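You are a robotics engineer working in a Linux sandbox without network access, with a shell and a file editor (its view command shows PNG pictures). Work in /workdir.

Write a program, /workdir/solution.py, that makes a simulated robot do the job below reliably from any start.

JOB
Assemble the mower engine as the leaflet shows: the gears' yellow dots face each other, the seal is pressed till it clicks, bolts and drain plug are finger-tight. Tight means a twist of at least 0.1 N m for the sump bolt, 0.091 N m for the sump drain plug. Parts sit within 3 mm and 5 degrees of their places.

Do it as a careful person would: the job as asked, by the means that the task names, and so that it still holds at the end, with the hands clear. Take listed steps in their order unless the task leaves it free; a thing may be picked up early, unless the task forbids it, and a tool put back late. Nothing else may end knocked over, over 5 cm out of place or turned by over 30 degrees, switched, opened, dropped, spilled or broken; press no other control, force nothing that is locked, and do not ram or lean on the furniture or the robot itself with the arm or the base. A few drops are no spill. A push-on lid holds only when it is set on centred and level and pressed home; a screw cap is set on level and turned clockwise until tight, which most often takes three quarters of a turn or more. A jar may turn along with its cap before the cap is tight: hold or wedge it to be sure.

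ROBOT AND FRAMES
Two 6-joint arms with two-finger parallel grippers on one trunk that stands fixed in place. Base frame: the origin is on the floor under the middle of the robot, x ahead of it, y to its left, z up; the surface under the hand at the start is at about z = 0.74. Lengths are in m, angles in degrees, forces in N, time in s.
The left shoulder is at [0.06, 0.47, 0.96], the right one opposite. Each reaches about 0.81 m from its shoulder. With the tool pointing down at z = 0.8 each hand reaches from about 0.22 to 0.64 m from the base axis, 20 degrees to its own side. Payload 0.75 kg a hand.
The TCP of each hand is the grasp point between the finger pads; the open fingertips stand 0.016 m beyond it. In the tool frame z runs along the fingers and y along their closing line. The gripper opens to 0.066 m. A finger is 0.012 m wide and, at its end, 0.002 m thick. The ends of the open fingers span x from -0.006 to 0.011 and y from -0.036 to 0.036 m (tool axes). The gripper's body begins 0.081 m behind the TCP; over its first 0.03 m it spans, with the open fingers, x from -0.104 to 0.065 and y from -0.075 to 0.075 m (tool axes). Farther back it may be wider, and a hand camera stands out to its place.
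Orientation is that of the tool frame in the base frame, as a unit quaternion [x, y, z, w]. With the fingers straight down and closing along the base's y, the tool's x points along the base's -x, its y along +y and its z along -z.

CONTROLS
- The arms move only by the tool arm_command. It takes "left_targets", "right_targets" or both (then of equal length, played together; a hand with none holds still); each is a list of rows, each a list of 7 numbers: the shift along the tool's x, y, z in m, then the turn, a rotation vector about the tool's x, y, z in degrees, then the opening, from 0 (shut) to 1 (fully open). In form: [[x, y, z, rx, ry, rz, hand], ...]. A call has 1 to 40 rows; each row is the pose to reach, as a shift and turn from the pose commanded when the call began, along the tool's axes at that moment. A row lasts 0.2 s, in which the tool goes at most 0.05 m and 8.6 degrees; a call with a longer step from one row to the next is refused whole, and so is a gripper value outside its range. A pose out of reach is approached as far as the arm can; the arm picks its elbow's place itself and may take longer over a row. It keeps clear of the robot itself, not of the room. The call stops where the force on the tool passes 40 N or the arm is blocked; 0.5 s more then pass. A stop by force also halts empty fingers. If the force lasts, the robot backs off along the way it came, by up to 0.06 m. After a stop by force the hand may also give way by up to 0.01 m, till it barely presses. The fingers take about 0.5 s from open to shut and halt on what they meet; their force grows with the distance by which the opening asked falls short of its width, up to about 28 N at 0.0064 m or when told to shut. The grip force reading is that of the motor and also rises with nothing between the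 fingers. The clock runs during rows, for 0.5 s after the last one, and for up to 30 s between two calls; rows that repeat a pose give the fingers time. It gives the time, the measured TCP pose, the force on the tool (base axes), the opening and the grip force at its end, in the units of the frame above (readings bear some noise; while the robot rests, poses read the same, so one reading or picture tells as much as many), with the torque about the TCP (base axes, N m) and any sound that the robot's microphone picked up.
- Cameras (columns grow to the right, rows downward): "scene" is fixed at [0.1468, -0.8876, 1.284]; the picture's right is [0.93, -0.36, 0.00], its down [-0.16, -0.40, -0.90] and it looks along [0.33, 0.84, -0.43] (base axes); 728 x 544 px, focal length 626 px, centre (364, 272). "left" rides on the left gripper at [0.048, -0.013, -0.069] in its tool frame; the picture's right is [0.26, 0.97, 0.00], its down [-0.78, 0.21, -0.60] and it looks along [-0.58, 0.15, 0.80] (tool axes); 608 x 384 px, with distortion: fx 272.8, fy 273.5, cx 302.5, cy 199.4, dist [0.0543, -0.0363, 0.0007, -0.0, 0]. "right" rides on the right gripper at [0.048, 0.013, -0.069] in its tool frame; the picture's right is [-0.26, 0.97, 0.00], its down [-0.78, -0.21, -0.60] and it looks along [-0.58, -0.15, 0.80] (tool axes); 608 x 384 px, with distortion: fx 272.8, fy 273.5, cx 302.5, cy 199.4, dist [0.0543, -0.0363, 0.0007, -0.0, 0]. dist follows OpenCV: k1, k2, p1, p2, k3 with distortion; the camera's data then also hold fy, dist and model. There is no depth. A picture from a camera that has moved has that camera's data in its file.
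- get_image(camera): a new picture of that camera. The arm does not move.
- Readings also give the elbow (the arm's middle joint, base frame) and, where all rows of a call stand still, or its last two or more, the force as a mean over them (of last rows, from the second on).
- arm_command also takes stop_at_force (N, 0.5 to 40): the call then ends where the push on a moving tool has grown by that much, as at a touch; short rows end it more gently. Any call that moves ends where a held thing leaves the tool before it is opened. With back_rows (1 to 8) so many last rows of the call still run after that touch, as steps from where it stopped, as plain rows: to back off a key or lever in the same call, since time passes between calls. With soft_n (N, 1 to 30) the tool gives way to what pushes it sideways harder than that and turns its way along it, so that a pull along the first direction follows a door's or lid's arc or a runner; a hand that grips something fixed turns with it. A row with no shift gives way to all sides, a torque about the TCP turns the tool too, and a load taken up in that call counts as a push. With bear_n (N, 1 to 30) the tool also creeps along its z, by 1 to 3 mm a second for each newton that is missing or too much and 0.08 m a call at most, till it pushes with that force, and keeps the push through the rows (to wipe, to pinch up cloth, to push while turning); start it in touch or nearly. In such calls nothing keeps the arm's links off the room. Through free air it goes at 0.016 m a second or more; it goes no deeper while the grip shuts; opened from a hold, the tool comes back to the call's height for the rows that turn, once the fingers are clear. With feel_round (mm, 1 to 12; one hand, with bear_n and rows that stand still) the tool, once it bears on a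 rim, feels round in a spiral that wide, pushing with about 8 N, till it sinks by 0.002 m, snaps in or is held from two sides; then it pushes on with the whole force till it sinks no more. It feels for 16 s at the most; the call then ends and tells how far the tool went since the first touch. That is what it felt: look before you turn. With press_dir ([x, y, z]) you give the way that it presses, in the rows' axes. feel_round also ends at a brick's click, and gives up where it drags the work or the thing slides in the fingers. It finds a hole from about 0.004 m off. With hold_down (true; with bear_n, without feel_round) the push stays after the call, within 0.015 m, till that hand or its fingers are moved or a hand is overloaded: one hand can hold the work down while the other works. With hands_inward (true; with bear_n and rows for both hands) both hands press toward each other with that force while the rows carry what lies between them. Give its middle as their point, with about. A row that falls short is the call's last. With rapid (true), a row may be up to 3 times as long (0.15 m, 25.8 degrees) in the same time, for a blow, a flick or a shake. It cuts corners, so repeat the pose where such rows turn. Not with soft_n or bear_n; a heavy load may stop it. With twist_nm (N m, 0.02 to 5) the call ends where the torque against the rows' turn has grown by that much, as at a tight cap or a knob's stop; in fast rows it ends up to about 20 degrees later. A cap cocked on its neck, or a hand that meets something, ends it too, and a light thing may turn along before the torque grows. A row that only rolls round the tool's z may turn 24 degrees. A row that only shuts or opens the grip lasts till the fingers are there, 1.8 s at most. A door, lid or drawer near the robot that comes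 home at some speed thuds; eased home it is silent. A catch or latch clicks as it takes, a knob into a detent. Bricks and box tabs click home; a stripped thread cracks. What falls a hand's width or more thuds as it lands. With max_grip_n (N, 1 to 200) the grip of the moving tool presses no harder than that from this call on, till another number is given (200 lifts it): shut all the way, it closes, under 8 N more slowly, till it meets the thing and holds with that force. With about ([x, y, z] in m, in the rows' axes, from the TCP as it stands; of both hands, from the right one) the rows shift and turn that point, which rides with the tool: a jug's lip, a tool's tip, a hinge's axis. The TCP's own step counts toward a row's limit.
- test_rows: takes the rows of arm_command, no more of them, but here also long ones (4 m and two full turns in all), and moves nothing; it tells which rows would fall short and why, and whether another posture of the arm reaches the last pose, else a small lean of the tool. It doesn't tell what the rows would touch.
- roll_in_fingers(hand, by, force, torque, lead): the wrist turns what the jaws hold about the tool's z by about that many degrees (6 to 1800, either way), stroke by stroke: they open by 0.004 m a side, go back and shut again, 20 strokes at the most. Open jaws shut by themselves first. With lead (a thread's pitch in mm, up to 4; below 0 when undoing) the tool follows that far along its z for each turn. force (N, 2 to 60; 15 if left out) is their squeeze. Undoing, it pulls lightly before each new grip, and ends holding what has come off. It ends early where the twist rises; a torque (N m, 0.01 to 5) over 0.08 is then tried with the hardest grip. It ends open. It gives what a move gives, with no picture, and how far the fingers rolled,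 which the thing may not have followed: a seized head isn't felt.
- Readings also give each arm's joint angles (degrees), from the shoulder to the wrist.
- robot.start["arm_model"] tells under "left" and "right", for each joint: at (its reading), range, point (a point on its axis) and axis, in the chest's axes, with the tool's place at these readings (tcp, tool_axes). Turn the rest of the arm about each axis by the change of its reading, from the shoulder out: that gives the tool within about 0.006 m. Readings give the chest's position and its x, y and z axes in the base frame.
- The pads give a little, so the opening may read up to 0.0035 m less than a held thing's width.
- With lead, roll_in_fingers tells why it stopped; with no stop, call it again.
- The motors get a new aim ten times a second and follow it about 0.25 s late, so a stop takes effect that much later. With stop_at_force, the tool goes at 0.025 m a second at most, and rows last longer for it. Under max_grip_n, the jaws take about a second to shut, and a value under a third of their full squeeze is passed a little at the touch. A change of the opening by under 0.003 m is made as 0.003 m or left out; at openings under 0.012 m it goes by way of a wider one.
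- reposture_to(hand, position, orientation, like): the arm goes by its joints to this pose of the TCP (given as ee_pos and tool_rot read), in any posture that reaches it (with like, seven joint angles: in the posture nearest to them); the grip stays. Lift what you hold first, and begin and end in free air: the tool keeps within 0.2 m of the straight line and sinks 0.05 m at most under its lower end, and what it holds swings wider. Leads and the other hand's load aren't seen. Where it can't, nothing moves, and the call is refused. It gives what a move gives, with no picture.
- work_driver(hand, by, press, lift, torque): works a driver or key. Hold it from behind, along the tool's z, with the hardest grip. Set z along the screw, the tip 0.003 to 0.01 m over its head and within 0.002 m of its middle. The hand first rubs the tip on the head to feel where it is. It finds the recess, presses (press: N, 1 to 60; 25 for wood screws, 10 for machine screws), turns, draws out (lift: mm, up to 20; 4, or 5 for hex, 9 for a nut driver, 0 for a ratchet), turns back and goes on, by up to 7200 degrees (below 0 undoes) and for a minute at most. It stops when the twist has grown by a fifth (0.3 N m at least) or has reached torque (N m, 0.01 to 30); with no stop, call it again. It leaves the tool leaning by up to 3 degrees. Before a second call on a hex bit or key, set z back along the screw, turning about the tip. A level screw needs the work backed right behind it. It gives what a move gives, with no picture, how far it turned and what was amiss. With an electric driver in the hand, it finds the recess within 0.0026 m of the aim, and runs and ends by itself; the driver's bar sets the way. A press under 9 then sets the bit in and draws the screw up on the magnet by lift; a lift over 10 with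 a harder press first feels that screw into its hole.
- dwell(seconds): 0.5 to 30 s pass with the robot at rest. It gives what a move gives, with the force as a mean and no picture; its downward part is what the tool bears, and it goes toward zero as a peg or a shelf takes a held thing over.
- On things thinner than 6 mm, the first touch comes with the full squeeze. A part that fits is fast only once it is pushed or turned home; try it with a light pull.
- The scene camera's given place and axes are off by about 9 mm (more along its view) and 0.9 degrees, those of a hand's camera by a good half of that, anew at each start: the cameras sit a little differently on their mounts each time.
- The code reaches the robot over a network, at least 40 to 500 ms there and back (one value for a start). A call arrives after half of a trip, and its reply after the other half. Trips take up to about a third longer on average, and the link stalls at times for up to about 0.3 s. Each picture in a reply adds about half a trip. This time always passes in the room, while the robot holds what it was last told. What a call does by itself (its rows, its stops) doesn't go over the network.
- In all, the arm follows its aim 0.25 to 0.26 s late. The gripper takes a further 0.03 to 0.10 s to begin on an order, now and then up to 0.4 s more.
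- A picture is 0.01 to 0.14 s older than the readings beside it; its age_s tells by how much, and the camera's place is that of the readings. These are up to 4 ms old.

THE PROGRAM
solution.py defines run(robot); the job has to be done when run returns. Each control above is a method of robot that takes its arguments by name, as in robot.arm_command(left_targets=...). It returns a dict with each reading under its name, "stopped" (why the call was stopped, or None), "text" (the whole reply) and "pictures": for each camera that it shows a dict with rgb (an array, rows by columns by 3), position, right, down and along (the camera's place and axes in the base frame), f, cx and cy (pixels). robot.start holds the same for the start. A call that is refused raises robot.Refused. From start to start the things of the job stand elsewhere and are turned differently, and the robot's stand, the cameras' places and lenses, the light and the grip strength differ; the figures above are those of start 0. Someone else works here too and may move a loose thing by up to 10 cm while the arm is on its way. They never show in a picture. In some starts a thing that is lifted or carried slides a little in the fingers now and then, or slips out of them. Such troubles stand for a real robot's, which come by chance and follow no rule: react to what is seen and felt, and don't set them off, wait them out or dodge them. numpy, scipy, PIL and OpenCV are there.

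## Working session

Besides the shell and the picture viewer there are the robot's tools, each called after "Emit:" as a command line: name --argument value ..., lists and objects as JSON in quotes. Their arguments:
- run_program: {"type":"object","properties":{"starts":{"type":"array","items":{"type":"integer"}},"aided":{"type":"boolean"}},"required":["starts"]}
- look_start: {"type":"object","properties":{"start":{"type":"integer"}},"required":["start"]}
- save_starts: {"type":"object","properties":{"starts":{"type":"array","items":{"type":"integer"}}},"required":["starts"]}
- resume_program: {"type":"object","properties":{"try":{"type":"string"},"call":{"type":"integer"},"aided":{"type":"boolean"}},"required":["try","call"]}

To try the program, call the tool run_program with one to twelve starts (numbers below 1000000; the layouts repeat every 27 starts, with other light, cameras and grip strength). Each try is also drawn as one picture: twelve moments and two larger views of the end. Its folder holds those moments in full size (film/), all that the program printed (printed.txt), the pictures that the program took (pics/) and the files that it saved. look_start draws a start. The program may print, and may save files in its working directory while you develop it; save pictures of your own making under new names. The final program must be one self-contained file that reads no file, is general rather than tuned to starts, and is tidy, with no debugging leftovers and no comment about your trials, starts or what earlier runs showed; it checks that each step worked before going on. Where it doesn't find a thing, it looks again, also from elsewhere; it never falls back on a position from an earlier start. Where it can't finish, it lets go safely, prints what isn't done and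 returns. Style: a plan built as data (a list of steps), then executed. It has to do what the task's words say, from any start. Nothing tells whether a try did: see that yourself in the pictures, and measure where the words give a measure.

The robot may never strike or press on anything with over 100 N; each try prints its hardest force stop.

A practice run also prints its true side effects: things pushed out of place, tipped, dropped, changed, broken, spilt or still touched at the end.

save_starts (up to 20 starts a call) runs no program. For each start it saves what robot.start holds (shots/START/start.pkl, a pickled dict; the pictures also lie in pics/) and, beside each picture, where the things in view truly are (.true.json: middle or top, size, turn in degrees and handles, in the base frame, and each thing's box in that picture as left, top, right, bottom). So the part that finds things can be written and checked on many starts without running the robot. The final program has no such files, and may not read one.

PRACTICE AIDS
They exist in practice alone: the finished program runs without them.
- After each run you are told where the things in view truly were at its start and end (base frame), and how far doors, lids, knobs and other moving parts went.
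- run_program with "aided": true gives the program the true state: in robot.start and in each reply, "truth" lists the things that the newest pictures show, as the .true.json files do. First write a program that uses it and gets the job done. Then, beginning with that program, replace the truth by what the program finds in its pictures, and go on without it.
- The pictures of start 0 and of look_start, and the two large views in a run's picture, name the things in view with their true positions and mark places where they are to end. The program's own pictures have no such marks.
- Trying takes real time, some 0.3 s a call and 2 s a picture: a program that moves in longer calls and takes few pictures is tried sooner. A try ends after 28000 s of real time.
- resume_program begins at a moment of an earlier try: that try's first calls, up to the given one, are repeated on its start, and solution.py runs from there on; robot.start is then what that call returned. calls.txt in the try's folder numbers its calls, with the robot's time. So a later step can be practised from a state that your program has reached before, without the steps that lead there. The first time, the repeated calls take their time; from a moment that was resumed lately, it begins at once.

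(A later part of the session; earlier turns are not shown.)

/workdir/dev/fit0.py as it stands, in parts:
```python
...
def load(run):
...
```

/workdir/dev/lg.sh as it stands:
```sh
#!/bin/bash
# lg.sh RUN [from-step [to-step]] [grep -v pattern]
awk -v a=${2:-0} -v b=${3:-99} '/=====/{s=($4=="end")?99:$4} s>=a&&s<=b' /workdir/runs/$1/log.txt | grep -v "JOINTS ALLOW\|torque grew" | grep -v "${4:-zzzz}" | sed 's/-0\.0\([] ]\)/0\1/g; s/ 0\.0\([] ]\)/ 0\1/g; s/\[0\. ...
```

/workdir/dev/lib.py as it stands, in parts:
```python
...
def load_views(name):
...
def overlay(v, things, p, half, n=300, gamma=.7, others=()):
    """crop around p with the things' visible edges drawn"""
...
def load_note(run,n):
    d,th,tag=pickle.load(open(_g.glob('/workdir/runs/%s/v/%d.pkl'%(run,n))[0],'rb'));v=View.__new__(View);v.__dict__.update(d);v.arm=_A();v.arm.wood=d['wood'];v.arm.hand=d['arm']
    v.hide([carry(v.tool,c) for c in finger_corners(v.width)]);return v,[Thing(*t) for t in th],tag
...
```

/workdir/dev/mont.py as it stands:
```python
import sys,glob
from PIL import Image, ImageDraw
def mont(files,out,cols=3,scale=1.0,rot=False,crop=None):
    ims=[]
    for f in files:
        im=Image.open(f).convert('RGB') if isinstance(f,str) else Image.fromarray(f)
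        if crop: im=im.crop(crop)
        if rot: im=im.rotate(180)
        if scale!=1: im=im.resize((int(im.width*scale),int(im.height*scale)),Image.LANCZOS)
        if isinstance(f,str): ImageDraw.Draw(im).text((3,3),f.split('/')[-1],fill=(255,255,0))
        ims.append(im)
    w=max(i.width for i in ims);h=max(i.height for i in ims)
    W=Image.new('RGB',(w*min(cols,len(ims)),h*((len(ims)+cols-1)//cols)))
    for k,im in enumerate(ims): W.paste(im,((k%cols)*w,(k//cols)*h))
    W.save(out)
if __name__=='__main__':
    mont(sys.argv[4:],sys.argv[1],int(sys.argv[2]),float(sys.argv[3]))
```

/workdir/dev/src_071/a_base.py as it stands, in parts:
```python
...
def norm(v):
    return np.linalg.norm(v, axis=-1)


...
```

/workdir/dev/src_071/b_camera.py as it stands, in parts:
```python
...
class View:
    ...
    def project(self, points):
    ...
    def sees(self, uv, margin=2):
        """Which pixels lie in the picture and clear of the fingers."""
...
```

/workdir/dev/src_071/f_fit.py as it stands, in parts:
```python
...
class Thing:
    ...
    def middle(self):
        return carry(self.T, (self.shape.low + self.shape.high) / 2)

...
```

Emit:
run_program --starts '[603037,532048,42019,365542,458454,8952,437028,190837]'

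```text
start 603037: the program ran to its end; ended at 3346 s after 1596 calls; force stops 0; side effects: none; picture: runs/071_start603037/film.png
truly, at the start (base frame, m): timing gear middle [0.618, -0.257, 0.747], turned 175.0 degrees; camshaft middle [0.716, -0.349, 0.778], turned -129.0 degrees; governor gear middle [0.411, -0.219, 0.749], turned 62.0 degrees; governor sleeve middle [0.322, -0.151, 0.749], turned 139.0 degrees; thrust washer middle [0.408, -0.112, 0.753], turned -151.0 degrees; ball bearing middle [0.409, -0.119, 0.746], turned -88.0 degrees; dowel pin middle [0.586, -0.149, 0.75], turned -93.0 degrees; dowel pin middle [0.381, -0.053, 0.75], turned -140.0 degrees; sump gasket middle [0.393, 0.276, 0.755], turned -88.0 degrees; sump cover middle [0.613, 0.363, 0.76], turned 163.0 degrees; drive pulley middle [0.362, -0.36, 0.751], turned 66.0 degrees; oil seal middle [0.296, -0.033, 0.744], turned 105.0 degrees; sump drain plug middle [0.555, -0.073, 0.75], turned -154.0 degrees; sump bolt middle [0.294, -0.271, 0.746], turned 87.0 degrees; sump bolt middle [0.501, -0.089, 0.746], turned -62.0 degrees; sump bolt middle [0.426, -0.282, 0.747], turned 24.0 degrees
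truly, at the end (base frame, m): sump cover middle [0.447, 0.065, 0.834], turned -90.0 degrees; drive pulley middle [0.445, 0.085, 0.871], turned 21.0 degrees; sump drain plug middle [0.399, 0.065, 0.846], turned -36.0 degrees; sump bolt middle [0.398, 0.122, 0.825], turned -123.0 degrees; sump bolt middle [0.497, 0.113, 0.825], turned 87.0 degrees; sump bolt middle [0.507, -0.007, 0.825], turned -157.0 degrees; sump bolt middle [0.389, 0.005, 0.825], turned -91.0 degrees; washer rest middle [0.435, -0.335, 0.746], turned -90.0 degrees; gasket rest middle [0.394, 0.272, 0.747], turned -88.0 degrees
Trouble: the bearing is not where it was.

start 532048: the program ran to its end; ended at 3457 s after 1687 calls; force stops 0; side effects: none; picture: runs/071_start532048/film.png
truly, at the start (base frame, m): timing gear middle [0.356, -0.068, 0.747], turned -91.0 degrees; camshaft middle [0.636, -0.264, 0.778], turned 152.0 degrees; governor gear middle [0.46, -0.356, 0.749], turned 14.0 degrees; governor sleeve middle [0.325, -0.381, 0.749], turned 155.0 degrees; thrust washer middle [0.378, -0.148, 0.741], turned -40.0 degrees; ball bearing middle [0.589, 0.002, 0.746], turned 58.0 degrees; dowel pin middle [0.305, 0.178, 0.75], turned -106.0 degrees; dowel pin middle [0.306, -0.012, 0.75], turned 57.0 degrees; sump gasket middle [0.393, 0.336, 0.755], turned -74.0 degrees; sump cover middle [0.645, 0.458, 0.76], turned 118.0 degrees; drive pulley middle [0.348, -0.319, 0.751], turned 129.0 degrees; oil seal middle [0.308, -0.239, 0.744], turned -111.0 degrees; sump drain plug middle [0.31, -0.124, 0.75], turned -112.0 degrees; sump bolt middle [0.446, -0.021, 0.746], turned -175.0 degrees; sump bolt middle [0.323, 0.081, 0.746], turned -143.0 degrees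; sump bolt middle [0.465, -0.182, 0.747], turned -123.0 degrees
truly, at the end (base frame, m): camshaft middle [0.715, -0.328, 0.772], turned -53.0 degrees; sump gasket middle [0.446, 0.115, 0.813], turned -90.0 degrees; sump cover middle [0.447, 0.115, 0.834], turned -90.0 degrees; drive pulley middle [0.445, 0.135, 0.871], turned 64.0 degrees; oil seal middle [0.445, 0.135, 0.853], turned -97.0 degrees; sump drain plug middle [0.399, 0.115, 0.846], turned 43.0 degrees; sump bolt middle [0.398, 0.172, 0.825], turned -117.0 degrees; sump bolt middle [0.507, 0.043, 0.825], turned 92.0 degrees; sump bolt middle [0.389, 0.055, 0.825], turned 65.0 degrees; sump bolt middle [0.497, 0.163, 0.825], turned 83.0 degrees; gasket rest middle [0.395, 0.332, 0.747], turned -74.0 degrees; washer rest middle [0.435, -0.285, 0.746], turned -90.0 degrees
Trouble: the camshaft is not where it was.
Trouble: the camshaft does not show in its place.
Trouble: no hand can bring the camshaft to its place.
Trouble: the camshaft does not show in its place.
Trouble: the camshaft does not show in its place.
Trouble: no hand can bring the camshaft to its place.
failed 1 camshaft the camshaft could not be fitted
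Trouble: the plug does not get tight.
Trouble: the left arm does not reach.

start 42019: the program ran to its end; ended at 3962 s after 1687 calls; force stops 1, the hardest at 40 N; side effects: none; picture: runs/071_start42019/film.png
truly, at the start (base frame, m): timing gear middle [0.618, -0.175, 0.747], turned -110.0 degrees; camshaft middle [0.564, -0.331, 0.778], turned 91.0 degrees; governor gear middle [0.322, -0.185, 0.749], turned -92.0 degrees; governor sleeve middle [0.431, -0.394, 0.749], turned -49.0 degrees; thrust washer middle [0.392, -0.131, 0.741], turned 80.0 degrees; ball bearing middle [0.314, 0.038, 0.746], turned -105.0 degrees; dowel pin middle [0.539, -0.408, 0.75], turned 111.0 degrees; dowel pin middle [0.357, -0.267, 0.75], turned -9.0 degrees; sump gasket middle [0.398, 0.311, 0.755], turned -93.0 degrees; sump cover middle [0.618, 0.371, 0.76], turned 98.0 degrees; drive pulley middle [0.318, -0.384, 0.751], turned 15.0 degrees; oil seal middle [0.422, -0.201, 0.744], turned 137.0 degrees; sump drain plug middle [0.309, -0.024, 0.75], turned 34.0 degrees; sump bolt middle [0.618, -0.025, 0.747], turned 128.0 degrees; sump bolt middle [0.645, -0.261, 0.747], turned -136.0 degrees; sump bolt middle [0.561, -0.034, 0.747], turned -131.0 degrees
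truly, at the end (base frame, m): sump gasket middle [0.447, 0.064, 0.813], turned -91.0 degrees; sump cover middle [0.447, 0.064, 0.834], turned -90.0 degrees; drive pulley middle [0.445, 0.085, 0.871], turned -25.0 degrees; sump drain plug middle [0.399, 0.065, 0.846], turned 84.0 degrees; sump bolt middle [0.389, 0.005, 0.825], turned -13.0 degrees; sump bolt middle [0.497, 0.113, 0.825], turned 132.0 degrees; sump bolt middle [0.398, 0.122, 0.825], turned -118.0 degrees; sump bolt middle [0.507, -0.007, 0.825], turned -151.0 degrees; gasket rest middle [0.399, 0.306, 0.747], turned -93.0 degrees; washer rest middle [0.435, -0.335, 0.746], turned -90.0 degrees
Trouble: the right arm does not reach.
Trouble: the bolt does not get tight.

start 365542: the program ran to its end; ended at 3191 s after 1681 calls; force stops 9, the hardest at 55 N; side effects: none; picture: runs/071_start365542/film.png
truly, at the start (base frame, m): timing gear middle [0.362, -0.029, 0.747], turned -113.0 degrees; camshaft middle [0.477, -0.22, 0.783], turned -40.0 degrees; governor gear middle [0.548, 0.049, 0.749], turned -18.0 degrees; governor sleeve middle [0.304, 0.008, 0.749], turned -176.0 degrees; thrust washer middle [0.278, -0.04, 0.741], turned 5.0 degrees; ball bearing middle [0.272, -0.111, 0.746], turned -4.0 degrees; dowel pin middle [0.399, -0.159, 0.75], turned -112.0 degrees; dowel pin middle [0.347, -0.281, 0.75], turned -114.0 degrees; sump gasket middle [0.357, 0.464, 0.755], turned -104.0 degrees; sump cover middle [0.579, 0.443, 0.76], turned 17.0 degrees; drive pulley middle [0.316, -0.212, 0.751], turned -150.0 degrees; oil seal middle [0.476, 0.038, 0.744], turned -161.0 degrees; sump drain plug middle [0.289, 0.136, 0.75], turned -58.0 degrees; sump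 bolt middle [0.361, -0.1, 0.746], turned -148.0 degrees; sump bolt middle [0.462, 0.305, 0.747], turned -17.0 degrees; sump bolt middle [0.422, -0.012, 0.747], turned -116.0 degrees
truly, at the end (base frame, m): sump gasket middle [0.396, 0.165, 0.813], turned -90.0 degrees; sump cover middle [0.397, 0.165, 0.834], turned -90.0 degrees; drive pulley middle [0.395, 0.185, 0.871], turned -139.0 degrees; sump drain plug middle [0.349, 0.165, 0.846], turned 43.0 degrees; sump bolt middle [0.348, 0.222, 0.825], turned 72.0 degrees; sump bolt middle [0.457, 0.094, 0.825], turned -93.0 degrees; sump bolt middle [0.447, 0.213, 0.825], turned 143.0 degrees; sump bolt middle [0.339, 0.105, 0.825], turned -129.0 degrees; gasket rest middle [0.357, 0.46, 0.747], turned -104.0 degrees; washer rest middle [0.385, -0.235, 0.746], turned -90.0 degrees
Trouble: the left hand does not get down to the gasket.
Trouble: the bolt does not get tight.
Trouble: the left arm does not reach.
Trouble: the left arm is held up.
Trouble: the seal does not go home.
Trouble: the pulley is not where it was.

start 458454: the program ran to its end; ended at 4322 s after 2052 calls; force stops 1, the hardest at 40 N; side effects: none; picture: runs/071_start458454/film.png
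truly, at the start (base frame, m): timing gear middle [0.326, 0.133, 0.747], turned -81.0 degrees; camshaft middle [0.608, -0.072, 0.778], turned -93.0 degrees; governor gear middle [0.356, -0.25, 0.749], turned 85.0 degrees; governor sleeve middle [0.457, -0.137, 0.749], turned -143.0 degrees; thrust washer middle [0.429, -0.199, 0.753], turned -149.0 degrees; ball bearing middle [0.423, -0.182, 0.746], turned -91.0 degrees; dowel pin middle [0.31, 0.055, 0.75], turned -141.0 degrees; dowel pin middle [0.299, -0.205, 0.75], turned -10.0 degrees; sump gasket middle [0.403, 0.326, 0.755], turned -119.0 degrees; sump cover middle [0.713, 0.369, 0.76], turned -49.0 degrees; drive pulley middle [0.368, -0.344, 0.751], turned 118.0 degrees; oil seal middle [0.354, -0.153, 0.744], turned 87.0 degrees; sump drain plug middle [0.664, -0.335, 0.75], turned 164.0 degrees; sump bolt middle [0.578, 0.017, 0.747], turned -134.0 degrees; sump bolt middle [0.491, -0.069, 0.746], turned -85.0 degrees; sump bolt middle [0.602, -0.169, 0.747], turned -123.0 degrees
truly, at the end (base frame, m): sump gasket middle [0.447, 0.065, 0.813], turned -90.0 degrees; sump cover middle [0.447, 0.065, 0.834], turned -90.0 degrees; drive pulley middle [0.445, 0.085, 0.871], turned -115.0 degrees; sump drain plug middle [0.399, 0.065, 0.846], turned -35.0 degrees; sump bolt middle [0.398, 0.122, 0.825], turned -83.0 degrees; sump bolt middle [0.389, 0.005, 0.825], turned -73.0 degrees; sump bolt middle [0.497, 0.113, 0.825], turned -171.0 degrees; gasket rest middle [0.402, 0.322, 0.747], turned -119.0 degrees; washer rest middle [0.435, -0.335, 0.746], turned -90.0 degrees
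Trouble: the right arm cannot lift its load.
Trouble: the camshaft is not where it was.
Trouble: the bearing is not where it was.
Trouble: the left arm was stopped on its way.

start 8952: the program ran to its end; ended at 3455 s after 1831 calls; force stops 0; side effects: none; picture: runs/071_start8952/film.png
truly, at the start (base frame, m): timing gear middle [0.314, 0.118, 0.747], turned -176.0 degrees; camshaft middle [0.575, -0.094, 0.778], turned -120.0 degrees; governor gear middle [0.313, -0.214, 0.749], turned 164.0 degrees; governor sleeve middle [0.394, -0.058, 0.749], turned -141.0 degrees; thrust washer middle [0.67, -0.311, 0.741], turned -1.0 degrees; ball bearing middle [0.365, -0.142, 0.746], turned 162.0 degrees; dowel pin middle [0.502, -0.316, 0.75], turned 87.0 degrees; dowel pin middle [0.439, -0.076, 0.75], turned -130.0 degrees; sump gasket middle [0.398, 0.389, 0.755], turned -97.0 degrees; sump cover middle [0.652, 0.433, 0.76], turned 40.0 degrees; drive pulley middle [0.354, -0.306, 0.751], turned 75.0 degrees; oil seal middle [0.577, 0.075, 0.744], turned -122.0 degrees; sump drain plug middle [0.502, -0.366, 0.75], turned -92.0 degrees; sump bolt middle [0.639, 0.082, 0.746], turned -49.0 degrees; sump bolt middle [0.614, 0.0, 0.747], turned -14.0 degrees; sump bolt middle [0.677, -0.214, 0.747], turned -138.0 degrees
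truly, at the end (base frame, m): sump gasket middle [0.447, 0.115, 0.813], turned -90.0 degrees; sump cover middle [0.447, 0.115, 0.834], turned -90.0 degrees; drive pulley middle [0.445, 0.135, 0.871], turned 11.0 degrees; sump drain plug middle [0.399, 0.115, 0.846], turned 52.0 degrees; sump bolt middle [0.507, 0.043, 0.825], turned 84.0 degrees; sump bolt middle [0.389, 0.055, 0.825], turned 162.0 degrees; sump bolt middle [0.497, 0.163, 0.825], turned 66.0 degrees; sump bolt middle [0.399, 0.172, 0.825], turned 72.0 degrees; gasket rest middle [0.398, 0.385, 0.747], turned -97.0 degrees; washer rest middle [0.435, -0.285, 0.746], turned -90.0 degrees

start 437028: the program ran to its end; ended at 3060 s after 1513 calls; force stops 1, the hardest at 40 N; side effects: none; picture: runs/071_start437028/film.png
truly, at the start (base frame, m): timing gear middle [0.278, -0.077, 0.747], turned 128.0 degrees; camshaft middle [0.482, -0.058, 0.778], turned 109.0 degrees; governor gear middle [0.384, -0.101, 0.749], turned -48.0 degrees; governor sleeve middle [0.339, -0.381, 0.749], turned 82.0 degrees; thrust washer middle [0.352, -0.274, 0.741], turned 156.0 degrees; ball bearing middle [0.264, 0.163, 0.746], turned -12.0 degrees; dowel pin middle [0.531, -0.411, 0.75], turned -6.0 degrees; dowel pin middle [0.573, -0.027, 0.75], turned 175.0 degrees; sump gasket middle [0.377, 0.357, 0.755], turned -62.0 degrees; sump cover middle [0.604, 0.337, 0.76], turned -173.0 degrees; drive pulley middle [0.29, -0.349, 0.751], turned 88.0 degrees; oil seal middle [0.703, -0.325, 0.744], turned 109.0 degrees; sump drain plug middle [0.48, -0.41, 0.75], turned 68.0 degrees; sump bolt middle [0.359, -0.421, 0.746], turned -147.0 degrees; sump bolt middle [0.485, -0.364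, 0.746], turned -140.0 degrees; sump bolt middle [0.263, -0.151, 0.747], turned -120.0 degrees
truly, at the end (base frame, m): sump gasket middle [0.397, 0.064, 0.813], turned -90.0 degrees; sump cover middle [0.397, 0.065, 0.834], turned -90.0 degrees; drive pulley middle [0.395, 0.085, 0.871], turned -80.0 degrees; oil seal middle [0.395, 0.085, 0.853], turned 159.0 degrees; sump drain plug middle [0.349, 0.065, 0.846], turned 165.0 degrees; sump bolt middle [0.348, 0.122, 0.825], turned -87.0 degrees; sump bolt middle [0.447, 0.113, 0.825], turned -84.0 degrees; sump bolt middle [0.457, -0.007, 0.825], turned -80.0 degrees; sump bolt middle [0.339, 0.005, 0.825], turned 100.0 degrees; gasket rest middle [0.38, 0.354, 0.747], turned -62.0 degrees; washer rest middle [0.385, -0.335, 0.746], turned -90.0 degrees; bolt rack middle [0.477, -0.225, 0.756], turned -90.0 degrees
Trouble: the washer is not in the fingers.
Trouble: the left arm was stopped on its way.

start 190837: the program ran to its end; ended at 2782 s after 1419 calls; force stops 0; side effects: none; picture: runs/071_start190837/film.png
truly, at the start (base frame, m): timing gear middle [0.268, -0.02, 0.747], turned 146.0 degrees; camshaft middle [0.479, -0.296, 0.783], turned -35.0 degrees; governor gear middle [0.266, -0.188, 0.749], turned 84.0 degrees; governor sleeve middle [0.324, -0.109, 0.749], turned 46.0 degrees; thrust washer middle [0.394, -0.019, 0.741], turned 170.0 degrees; ball bearing middle [0.285, -0.326, 0.746], turned -164.0 degrees; dowel pin middle [0.655, -0.212, 0.75], turned -88.0 degrees; dowel pin middle [0.268, 0.037, 0.75], turned -26.0 degrees; sump gasket middle [0.347, 0.395, 0.755], turned -71.0 degrees; sump cover middle [0.592, 0.433, 0.76], turned 168.0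 degrees; drive pulley middle [0.366, -0.357, 0.751], turned -158.0 degrees; oil seal middle [0.258, 0.113, 0.744], turned -28.0 degrees; sump drain plug middle [0.483, -0.041, 0.75], turned -172.0 degrees; sump bolt middle [0.537, -0.011, 0.747], turned -143.0 degrees; sump bolt middle [0.502, 0.209, 0.747], turned -70.0 degrees; sump bolt middle [0.584, 0.126, 0.747], turned -57.0 degrees
truly, at the end (base frame, m): sump gasket middle [0.397, 0.115, 0.813], turned -90.0 degrees; sump cover middle [0.397, 0.115, 0.834], turned -90.0 degrees; drive pulley middle [0.395, 0.135, 0.871], turned 139.0 degrees; sump drain plug middle [0.349, 0.115, 0.846], turned 158.0 degrees; sump bolt middle [0.339, 0.055, 0.825], turned -134.0 degrees; sump bolt middle [0.447, 0.163, 0.825], turned 121.0 degrees; sump bolt middle [0.348, 0.172, 0.825], turned -149.0 degrees; sump bolt middle [0.457, 0.044, 0.825], turned -164.0 degrees; gasket rest middle [0.349, 0.391, 0.747], turned -71.0 degrees; washer rest middle [0.385, -0.285, 0.746], turned -90.0 degrees
Trouble: the washer is not in the fingers.
```

```bash
cd /workdir; for r in runs/071_*; do echo "== $r"; grep -h 'TROUBLE\|FAIL\|AGAIN\|ready\|STOPPED\|===== end' $r/log.txt | sed 's/  */ /g' | cut -c1-130 | awk '{k=$0; sub(/^ ?[0-9]+ [0-9]+ /,"",k); k=substr(k,1,30); if(k!=p) print; p=k}' | head -24; done
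```

```text
== runs/071_start190837
 75 151 ready 22 (dowel 0.75)
 260 485 TROUBLE the washer is not in the fingers
1418 2777 ===== end
== runs/071_start365542
 75 158 ready 22
 524 929 TROUBLE the left hand does not get down to the gasket
1216 2315 TROUBLE the bolt does not get tight
1218 2321 TROUBLE the left arm does not reach
1427 2720 STOPPED stopped in row 1 (left hand): the force on the tool passed its limit at 40 N (the readings are from after the st
1427 2720 TROUBLE the left arm is held up
1443 2748 STOPPED stopped in row 7 (left hand): the force on the tool passed its limit at 49 N (the readings are from after the st
1461 2768 STOPPED stopped in row 4 (left hand): the force on the tool passed its limit at 40 N (the readings are from after the st
1472 2787 STOPPED stopped in row 5 (left hand): the force on the tool passed its limit at 40 N (the readings are from after the st
1491 2831 STOPPED stopped in row 7 (left hand): the force on the tool passed its limit at 55 N (the readings are from after the st
1507 2848 STOPPED stopped in row 5 (left hand): the force on the tool passed its limit at 40 N (the readings are from after the st
1526 2884 TROUBLE the seal does not go home
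1534 2905 STOPPED stopped in row 7 (left hand): the force on the tool passed its limit at 49 N (the readings are from after the st
1545 2918 STOPPED stopped in row 6 (left hand): the force on the tool passed its limit at 40 N (the readings are from after the st
1584 2989 TROUBLE the pulley is not where it was
1675 3178 STOPPED stopped in row 5 (left hand): the force on the tool passed its limit at 40 N (the readings are from after the st
1680 3185 ===== end
== runs/071_start42019
 76 170 ready 22
 150 367 TROUBLE the right arm does not reach
 352 1088 AGAIN
 577 1515 STOPPED stopped in row 5 (left hand): the force on the tool passed its limit at 40 N (the readings are from after the st
1416 3385 TROUBLE the bolt does not get tight
1686 3957 ===== end
== runs/071_start437028
 76 167 ready 22
 239 489 STOPPED stopped in row 4 (right hand): the held thing left the tool; the commanded pose is now the measured one
 240 489 TROUBLE the washer is not in the fingers
 645 1277 STOPPED stopped in row 6 (left hand): the held thing left the tool; the commanded pose is now the measured one
 645 1277 TROUBLE the left arm was stopped on its way
 906 1848 STOPPED stopped in row 4 (right hand): the force on the tool passed its limit at 40 N (the readings are from after the s
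1512 3051 ===== end
== runs/071_start458454
 75 143 ready 22 (bearing 0.83) (bolt 0.83)
 115 247 STOPPED stopped in row 12 (right hand): the held thing left the tool; the commanded pose is now the measured one
 115 247 TROUBLE the right arm cannot lift its load
 302 1042 TROUBLE the camshaft is not where it was
 488 1385 AGAIN
 634 1640 TROUBLE the bearing is not where it was
 785 1903 STOPPED stopped in row 3 (left hand): the force on the tool passed its limit at 40 N (the readings are from after the st
1044 2330 AGAIN
1952 4128 STOPPED stopped in row 11 (left hand): the held thing left the tool; the commanded pose is now the measured one
1952 4128 TROUBLE the left arm was stopped on its way
2051 4314 ===== end
== runs/071_start532048
 76 149 ready 22
 116 239 TROUBLE the camshaft is not where it was
 195 432 TROUBLE the camshaft does not show in its place
 291 640 TROUBLE no hand can bring the camshaft to its place
 370 828 TROUBLE the camshaft does not show in its place
 543 1224 TROUBLE no hand can bring the camshaft to its place
 543 1224 FAIL the camshaft could not be fitted
1532 3151 TROUBLE the plug does not get tight
1539 3170 TROUBLE the left arm does not reach
1686 3453 ===== end
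== runs/071_start603037
 76 161 ready 22 (bearing 0.85)
 337 789 TROUBLE the bearing is not where it was
1595 3341 ===== end
== runs/071_start8952
 76 152 ready 22
1830 3450 ===== end
```

```bash
cd /workdir; W=170 dev/lg.sh 071_start532048 1 1 'haul\|bear \|stroke' | head -70
```

```text
112 ===== 1 camshaft real 554 cpu 80
112 pick camshaft right 11.98 H(54,0,0) 30.00
116 recognise camshaft [-2.5 1.0 0 0.0 0 1.0] 0.12 #8
116 TROUBLE the camshaft is not where it was
189 stock camshaft [0.6 -0.3 0.8] 0.09
189 stock governor gear [0.5 -0.4 0.7] 0.89
189 found
190 gauge camshaft [-0.5 0 -3.0 0 0.0 -8.0] -3.00 0.00 #9
190 stand left 0.67 0.00
193 gauge camshaft [-0.5 0 23.6 0 0.0 2.1] 23.56 0.34 #10
193 stand left 1.90 0.00
195 gauge camshaft [0.4 0.3 16.8 -0.1 0 8.4] 16.82 0.36 #11
195 TROUBLE the camshaft does not show in its place
267 stock camshaft [0.5 0.1 0.8] 0.22
267 found (camshaft [472.8 48.8 790.1] 125.35 0.59)
267 rake with inf now inf left inf H(40.3,0,0)
269 recognise bolt [0.1 0.1 0 0.2 -0.1 -0.1] 1.14 #12
277 at grip [-0.2 0 -0.5 0 -0.2 0]
278 recognise bolt [0 -0.4 -0.3 2.5 -0.8 1.1] 1.17 #13
279 shut 48.00 32.90 [0.3 0 0.6 0 -3.2 -0.8]
281 slid? 0.83 1.05 [1.3 -0.5 -4.2 -0.5 -1.9 0]
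281 measure bolt [1.3 -0.5 -4.2 -0.5 -1.9 0] 1.05 48.00 #14
283 slid? 0.88 1.03 [1.4 -0.5 -4.3 -0.3 -2.6 0]
283 measure bolt [-0.1 -0.2 -1.5 -0.2 -1.8 0] 0.88 48.00 #15
285 measure bolt [0.2 -0.2 0.4 -0.7 -4.6 -0.1] 0.87 48.00 #16
287 down [-0.9 -0.2 -2.7 -0.2 0.3 0]
291 recognise bolt [1.7 0.3 0 -8.5 -2.0 0.2] 1.13 #17
291 pick camshaft left inf H(54,0,0) 154.95
291 TROUBLE no hand can bring the camshaft to its place
364 stock camshaft [0.5 0 0.8] 0.70
364 found
365 gauge camshaft [-0.5 0 -3.0 0 0.0 -8.0] -3.00 0.00 #18
365 stand left 0.69 0.00
368 gauge camshaft [0.1 0.6 16.8 0 0 2.4] 16.80 0.34 #19
368 stand left 2.68 0.00
370 gauge camshaft [0.3 0 22.3 0 -0.1 4.0] 22.27 0.31 #20
370 TROUBLE the camshaft does not show in its place
442 stock camshaft [0.5 0.1 0.8] 0.26
442 found
443 gauge camshaft [-0.5 0 -3.0 0 0.0 -8.0] -3.00 0.00 #21
443 stand left 0.82 0.00
446 gauge camshaft [0 0.4 15.7 0 0.0 -3.0] 15.69 0.31 #22
446 stand left 3.91 0.00
448 gauge camshaft [0.2 0.5 14.6 0 0.1 -1.9] 14.55 0.33 #23
448 TROUBLE the camshaft does not show in its place
520 stock camshaft [0.5 0.1 0.8] 0.21
520 found (camshaft [428.3 59.6 783.7] 126.60 0.65)
520 rake with inf now inf left inf H(40.3,0,0)
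523 recognise bolt [-0.1 0.4 0 -0.1 1.0 -0.2] 1.21 #24
530 at grip [-0.3 0.1 0.7 -0.2 0.5 0]
531 recognise bolt [-0.2 -0.1 0 0.0 -0.4 0] 1.09 #25
532 shut 13.30 33.30 [0.1 0 -0.9 -17.7 -0.1 3.1]
534 measure bolt [-0.1 0.2 -0.5 0.1 -0.3 0] 1.15 13.30 #26
536 measure bolt [-0.3 -0.2 -0.4 0 -0.1 0] 0.92 13.30 #27
539 down [0.8 0 0.4 -0.1 -0.2 -0.2]
543 recognise bolt [-0.8 1.0 0 0.6 0 0.3] 1.23 #28
543 pick camshaft left inf H(54,0,0) 62.44
543 TROUBLE no hand can bring the camshaft to its place
543 FAIL the camshaft could not be fitted
```

```bash
cd /workdir/dev; OMP_NUM_THREADS=1 python - <<'X'
from lib import *
A,V,D=load_views('/workdir/runs/071_start532048/survey2.pkl')
K,bench=pickle.load(open('/workdir/runs/071_start532048/known2.pkl','rb'));K=[Thing(*k) for k in K]
print(bench/MM)
for k in K:
    if norm(k.middle[:2]-[.7,-.32])<.25: print(k.kind,k.middle/MM)
p=np.array([.715,-.328,.77])
vs=sorted([v for v in V if v.sees(v.project(p[None]),0)[0]],key=lambda v:norm(v.eye-p))
print([(v.eye/MM).round() for v in vs])
ims=[overlay(v,[],p,.08,330) for v in vs[:6]]
v,th,_=load_note('071_start532048',8);ims+=[overlay(v,th,np.array([.67,-.29,.77]),.12,330)]
mont(ims,'/workdir/v/a.png',4)
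X
```

```text
[[ 875.48  595.89]
 [ 868.5  -404.08]
 [ 268.52 -399.89]
 [ 275.5   600.08]]
governor gear [ 461.35 -356.36  749.41]
rack [ 530.64 -176.09  756.02]
[array([ 576., -322., 1050.]), array([ 596., -486., 1062.]), array([ 573., -565., 1064.]), array([ 591., -621., 1074.]), array([ 496., -633., 1053.]), array([ 467.,   -1., 1030.]), array([ 541.,   95., 1033.]), array([ 396.,   22., 1046.]), array([ 564.,  142., 1072.]), array([ 514.,  197., 1043.])]
```

View /workdir/v/a.png

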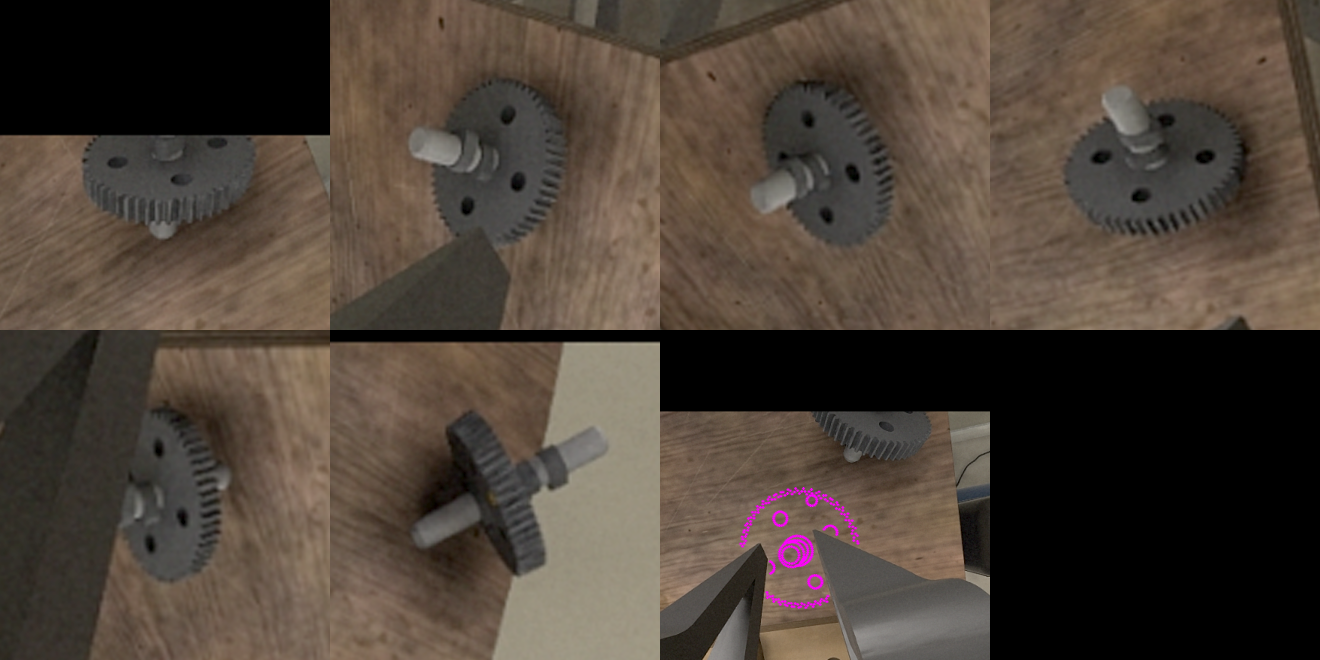

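```bash
cd /workdir; W=165 dev/lg.sh 071_start365542 15 16 'haul\|stock\|stroke\|recognise\|at grip' | cut -c1-150 | head -90
```

```text
1308 ===== 15 seal real 4491 cpu 173
1308 pick seal right 9.71 H(2.5,0,0) 30.00
1322 shut 32.90 0.80 [-1.8 0 -1.0 0.2 -0.7 0.3]
1324 measure seal [0.2 0.2 0.3 -0.2 0.9 0] 0.74 32.90 #153
1326 slid? 0.82 0.92 [-7.2 -0.3 -5.2 -0.1 24.1 2.8]
1326 measure seal [0.3 0.2 0.3 0.4 -1.7 0] 0.87 32.90 #154
1329 down [-1.6 -0.5 0 -0.4 0.2 0]
1333 pick seal left 0.01 H(2.5,0,0) 0.00
1346 shut 32.50 1.40 [0.9 0 0.6 0 0.2 -0.2]
1348 measure seal [-0.4 -0.6 0.7 0 -0.8 -0.1] 0.78 32.50 #158
1350 measure seal [-0.2 -0.1 0.5 -0.1 -0.6 0] 0.87 32.50 #159
1351 over mouth [-0.2 0.5 -3.5 0.4 0.6 -0.2]
1352 dipped -9.88 [1.0 -0.2 0 -0.5 -0.6 -0.2] [0.5 -0.1 1.1]
1353 measure seal [0.7 0.7 -1.1 0 1.5 0] 0.96 35.20 #160
1356 seated 0.35 [-0.1 -0.1 0 0.0 -0.2 -0.9] [3.9 -2.2 0.3]
1360 gauge seal [-0.4 0.4 7.6 0 0 -104.1] 7.64 0.79 #161
1360 stand left 2.75 0.00
1362 gauge seal [0.3 0.8 3.8 0 0 -104.1] 3.76 0.86 #162
1362 stand left 1.92 0.00
1367 touched [0.8 -1.1 7.3 -0.3 0.1 0.1] [-4.7 3.6 11.3]
1368 bear 2 [0.6 -1.3 10.2 -0.2 0.1 0.1] [3.8 -3.5 4.6]
1369 bear 5 [0.7 -1.0 10.2 -0.3 0.1 0.1] [2.4 -3.6 12.4]
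1370 bear 8 [0.7 -1.0 10.2 -0.2 -0.1 0.1] [0.8 -1.5 12.4]
1371 bear 11 [0.8 -0.9 10.1 -0.2 -0.1 0] [0.8 -1.1 17.9]
1372 bear 14 [0.8 -0.9 10.1 -0.2 -0.1 -0.1] [2.0 -0.9 21.5]
1373 bear 17 [0.8 -0.9 10.1 -0.2 0 -0.2] [0 0.8 20.9]
1374 bear 20 [0.8 -0.9 10.1 -0.2 -0.1 -0.2] [0.4 -0.1 25.3]
1375 bear 23 [0.8 -0.8 10.1 -0.2 0 -0.3] [-1.0 0.1 26.7]
1376 bear 26 [0.7 -1.0 10.0 0 0.1 -0.3] [-1.5 0.6 29.7]
1377 bear 29 [0.8 -1.0 9.9 0 0 -0.1] [0.3 -0.7 40.5]
1378 twisted [2.9 -3.3 16.4 -0.7 -1.3 -24.6] [1.6 -1.0 -3.2]
1379 twisted [2.8 -2.9 23.8 -0.9 -0.8 24.6] [-0.1 -0.1 -3.9]
1380 twisted [2.7 -3.3 31.7 -0.8 -1.1 0.1] [-0.3 0.2 -3.8]
1380 pressed [2.7 -3.3 31.7 -0.8 -1.1 0.1] [-0.3 0.2 -3.8]
1383 gauge seal [0.2 -0.3 9.1 0 0 -104.1] 9.09 0.76 #163
1383 stand left 2.73 0.00
1385 gauge seal [-0.6 -0.6 4.0 0 0 -104.1] 3.99 0.86 #164
1385 stand left 3.00 0.00
1427 STOPPED stopped in row 1 (left hand): the force on the tool passed its limit at 40 N (the readings are from after the stop); the commanded pose i
1427 TROUBLE the left arm is held up
1428 gauge seal [1.0 0.6 3.7 0 0 -104.1] 3.73 0.79 #165
1428 stand left 2.32 0.00
1431 gauge seal [0.9 0.4 3.0 0 0 -104.1] 3.05 0.73 #166
1431 stand left 4.74 0.00
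1433 gauge seal [0.9 0.3 3.0 0 0 -104.1] 3.01 0.71 #167
1433 stand left 3.12 0.00
1443 STOPPED stopped in row 7 (left hand): the force on the tool passed its limit at 49 N (the readings are from after the stop); the commanded pose i
1461 STOPPED stopped in row 4 (left hand): the force on the tool passed its limit at 40 N (the readings are from after the stop); the commanded pose i
1461 touched [-1.6 1.1 2.6 -0.1 0.6 -0.3] [0.6 0.2 4.6]
1463 bear 2 [-1.7 1.3 5.9 0.1 0.5 -0.2] [-0.1 0.5 2.9]
1464 bear 5 [-1.6 1.3 5.4 0.1 0.4 -0.2] [-2.1 1.7 12.3]
1465 bear 8 [-1.7 1.3 5.5 0.2 0.2 -0.3] [-3.3 4.3 13.9]
1466 bear 11 [-1.6 1.3 5.5 0.2 0.2 -0.2] [-2.6 2.4 18.7]
1467 bear 14 [-1.6 1.1 5.2 0.2 0.3 -0.2] [-4.3 4.5 21.0]
1468 bear 17 [-1.6 1.1 5.2 0.2 0.3 -0.2] [-3.8 3.1 25.5]
1469 bear 20 [-1.5 1.2 5.2 0.2 0.3 -0.2] [-3.4 3.1 29.7]
1470 bear 23 [-1.5 1.3 5.2 0.2 0.4 -0.2] [-5.5 6.1 30.8]
1471 bear 26 [-1.4 1.2 5.1 0.2 0.4 -0.2] [-6.5 4.6 31.0]
1472 STOPPED stopped in row 5 (left hand): the force on the tool passed its limit at 40 N (the readings are from after the stop); the commanded pose i
1472 bear 29 [-1.7 1.1 5.5 0.1 0.5 -0.1] [-1.1 0.9 4.7]
1474 twisted [2.6 3.7 2.4 0.2 0.1 -23.8] [-1.9 4.0 18.5]
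1475 twisted [-3.6 -3.6 2.3 0.1 0.2 23.8] [-2.9 0.3 20.8]
1476 twisted [-1.2 -0.1 2.3 0.2 0.2 1.1] [-2.6 1.8 19.3]
1476 pressed [-1.2 -0.1 2.3 0.2 0.2 1.1] [-2.6 1.8 19.3]
1479 gauge seal [0.4 0.3 3.2 0 0 -104.1] 3.21 0.88 #168
1479 stand left 3.66 0.00
1482 gauge seal [0.1 0.2 2.6 0 0 -104.1] 2.63 0.83 #169
1482 stand left 5.33 0.00
1484 gauge seal [0.1 0.3 2.7 0 0 -104.1] 2.71 0.74 #170
1484 stand left 5.10 0.00
1491 STOPPED stopped in row 7 (left hand): the force on the tool passed its limit at 55 N (the readings are from after the stop); the commanded pose i
1507 STOPPED stopped in row 5 (left hand): the force on the tool passed its limit at 40 N (the readings are from after the stop); the commanded pose i
1507 touched [-1.5 -2.2 2.9 0.4 0.1 -0.2] [0.1 -0.4 4.5]
1509 bear 2 [-1.4 -2.1 6.0 0.2 0 -0.2] [2.2 -2.4 6.8]
1510 bear 5 [-1.4 -2.0 6.0 0 -0.1 -0.3] [0.6 -2.3 9.1]
1511 bear 8 [-1.5 -2.0 5.9 -0.1 -0.1 -0.4] [-1.3 0.5 11.2]
1512 bear 11 [-1.4 -2.0 5.9 -0.1 -0.1 -0.4] [-0.8 -1.0 15.5]
1513 bear 14 [-1.3 -1.9 5.7 -0.1 0 -0.3] [-2.5 0.7 18.4]
1514 bear 17 [-1.3 -1.9 5.7 0 0 -0.3] [-2.7 0 20.5]
1515 bear 20 [-1.3 -1.8 5.1 0 0.0 -0.3] [-1.0 -1.1 25.4]
1516 bear 20 [-1.3 -1.8 5.0 0 0 -0.3] [-2.2 1.0 27.8]
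1517 bear 23 [-1.2 -1.8 5.0 0.1 0 -0.2] [-2.3 0.4 31.0]
1518 bear 26 [-1.2 -1.8 4.9 0 0 -0.3] [-0.8 0.3 36.5]
1519 bear 29 [-1.1 -1.8 4.8 0 -0.1 -0.3] [-0.7 -1.2 38.1]
1519 pressed [-1.1 -1.8 1.8 0 -0.1 -0.3] [-0.7 -1.2 38.1]
1522 gauge seal [-0.1 -0.6 3.2 0 0 -104.1] 3.18 0.88 #171
1522 stand left 3.57 0.00
1524 gauge seal [-0.2 0 2.5 0 0 -104.1] 2.49 0.74 #172
1524 stand left 5.28 0.00
1526 gauge seal [-0.4 0 2.9 0 0 -104.1] 2.89 0.77 #173
```

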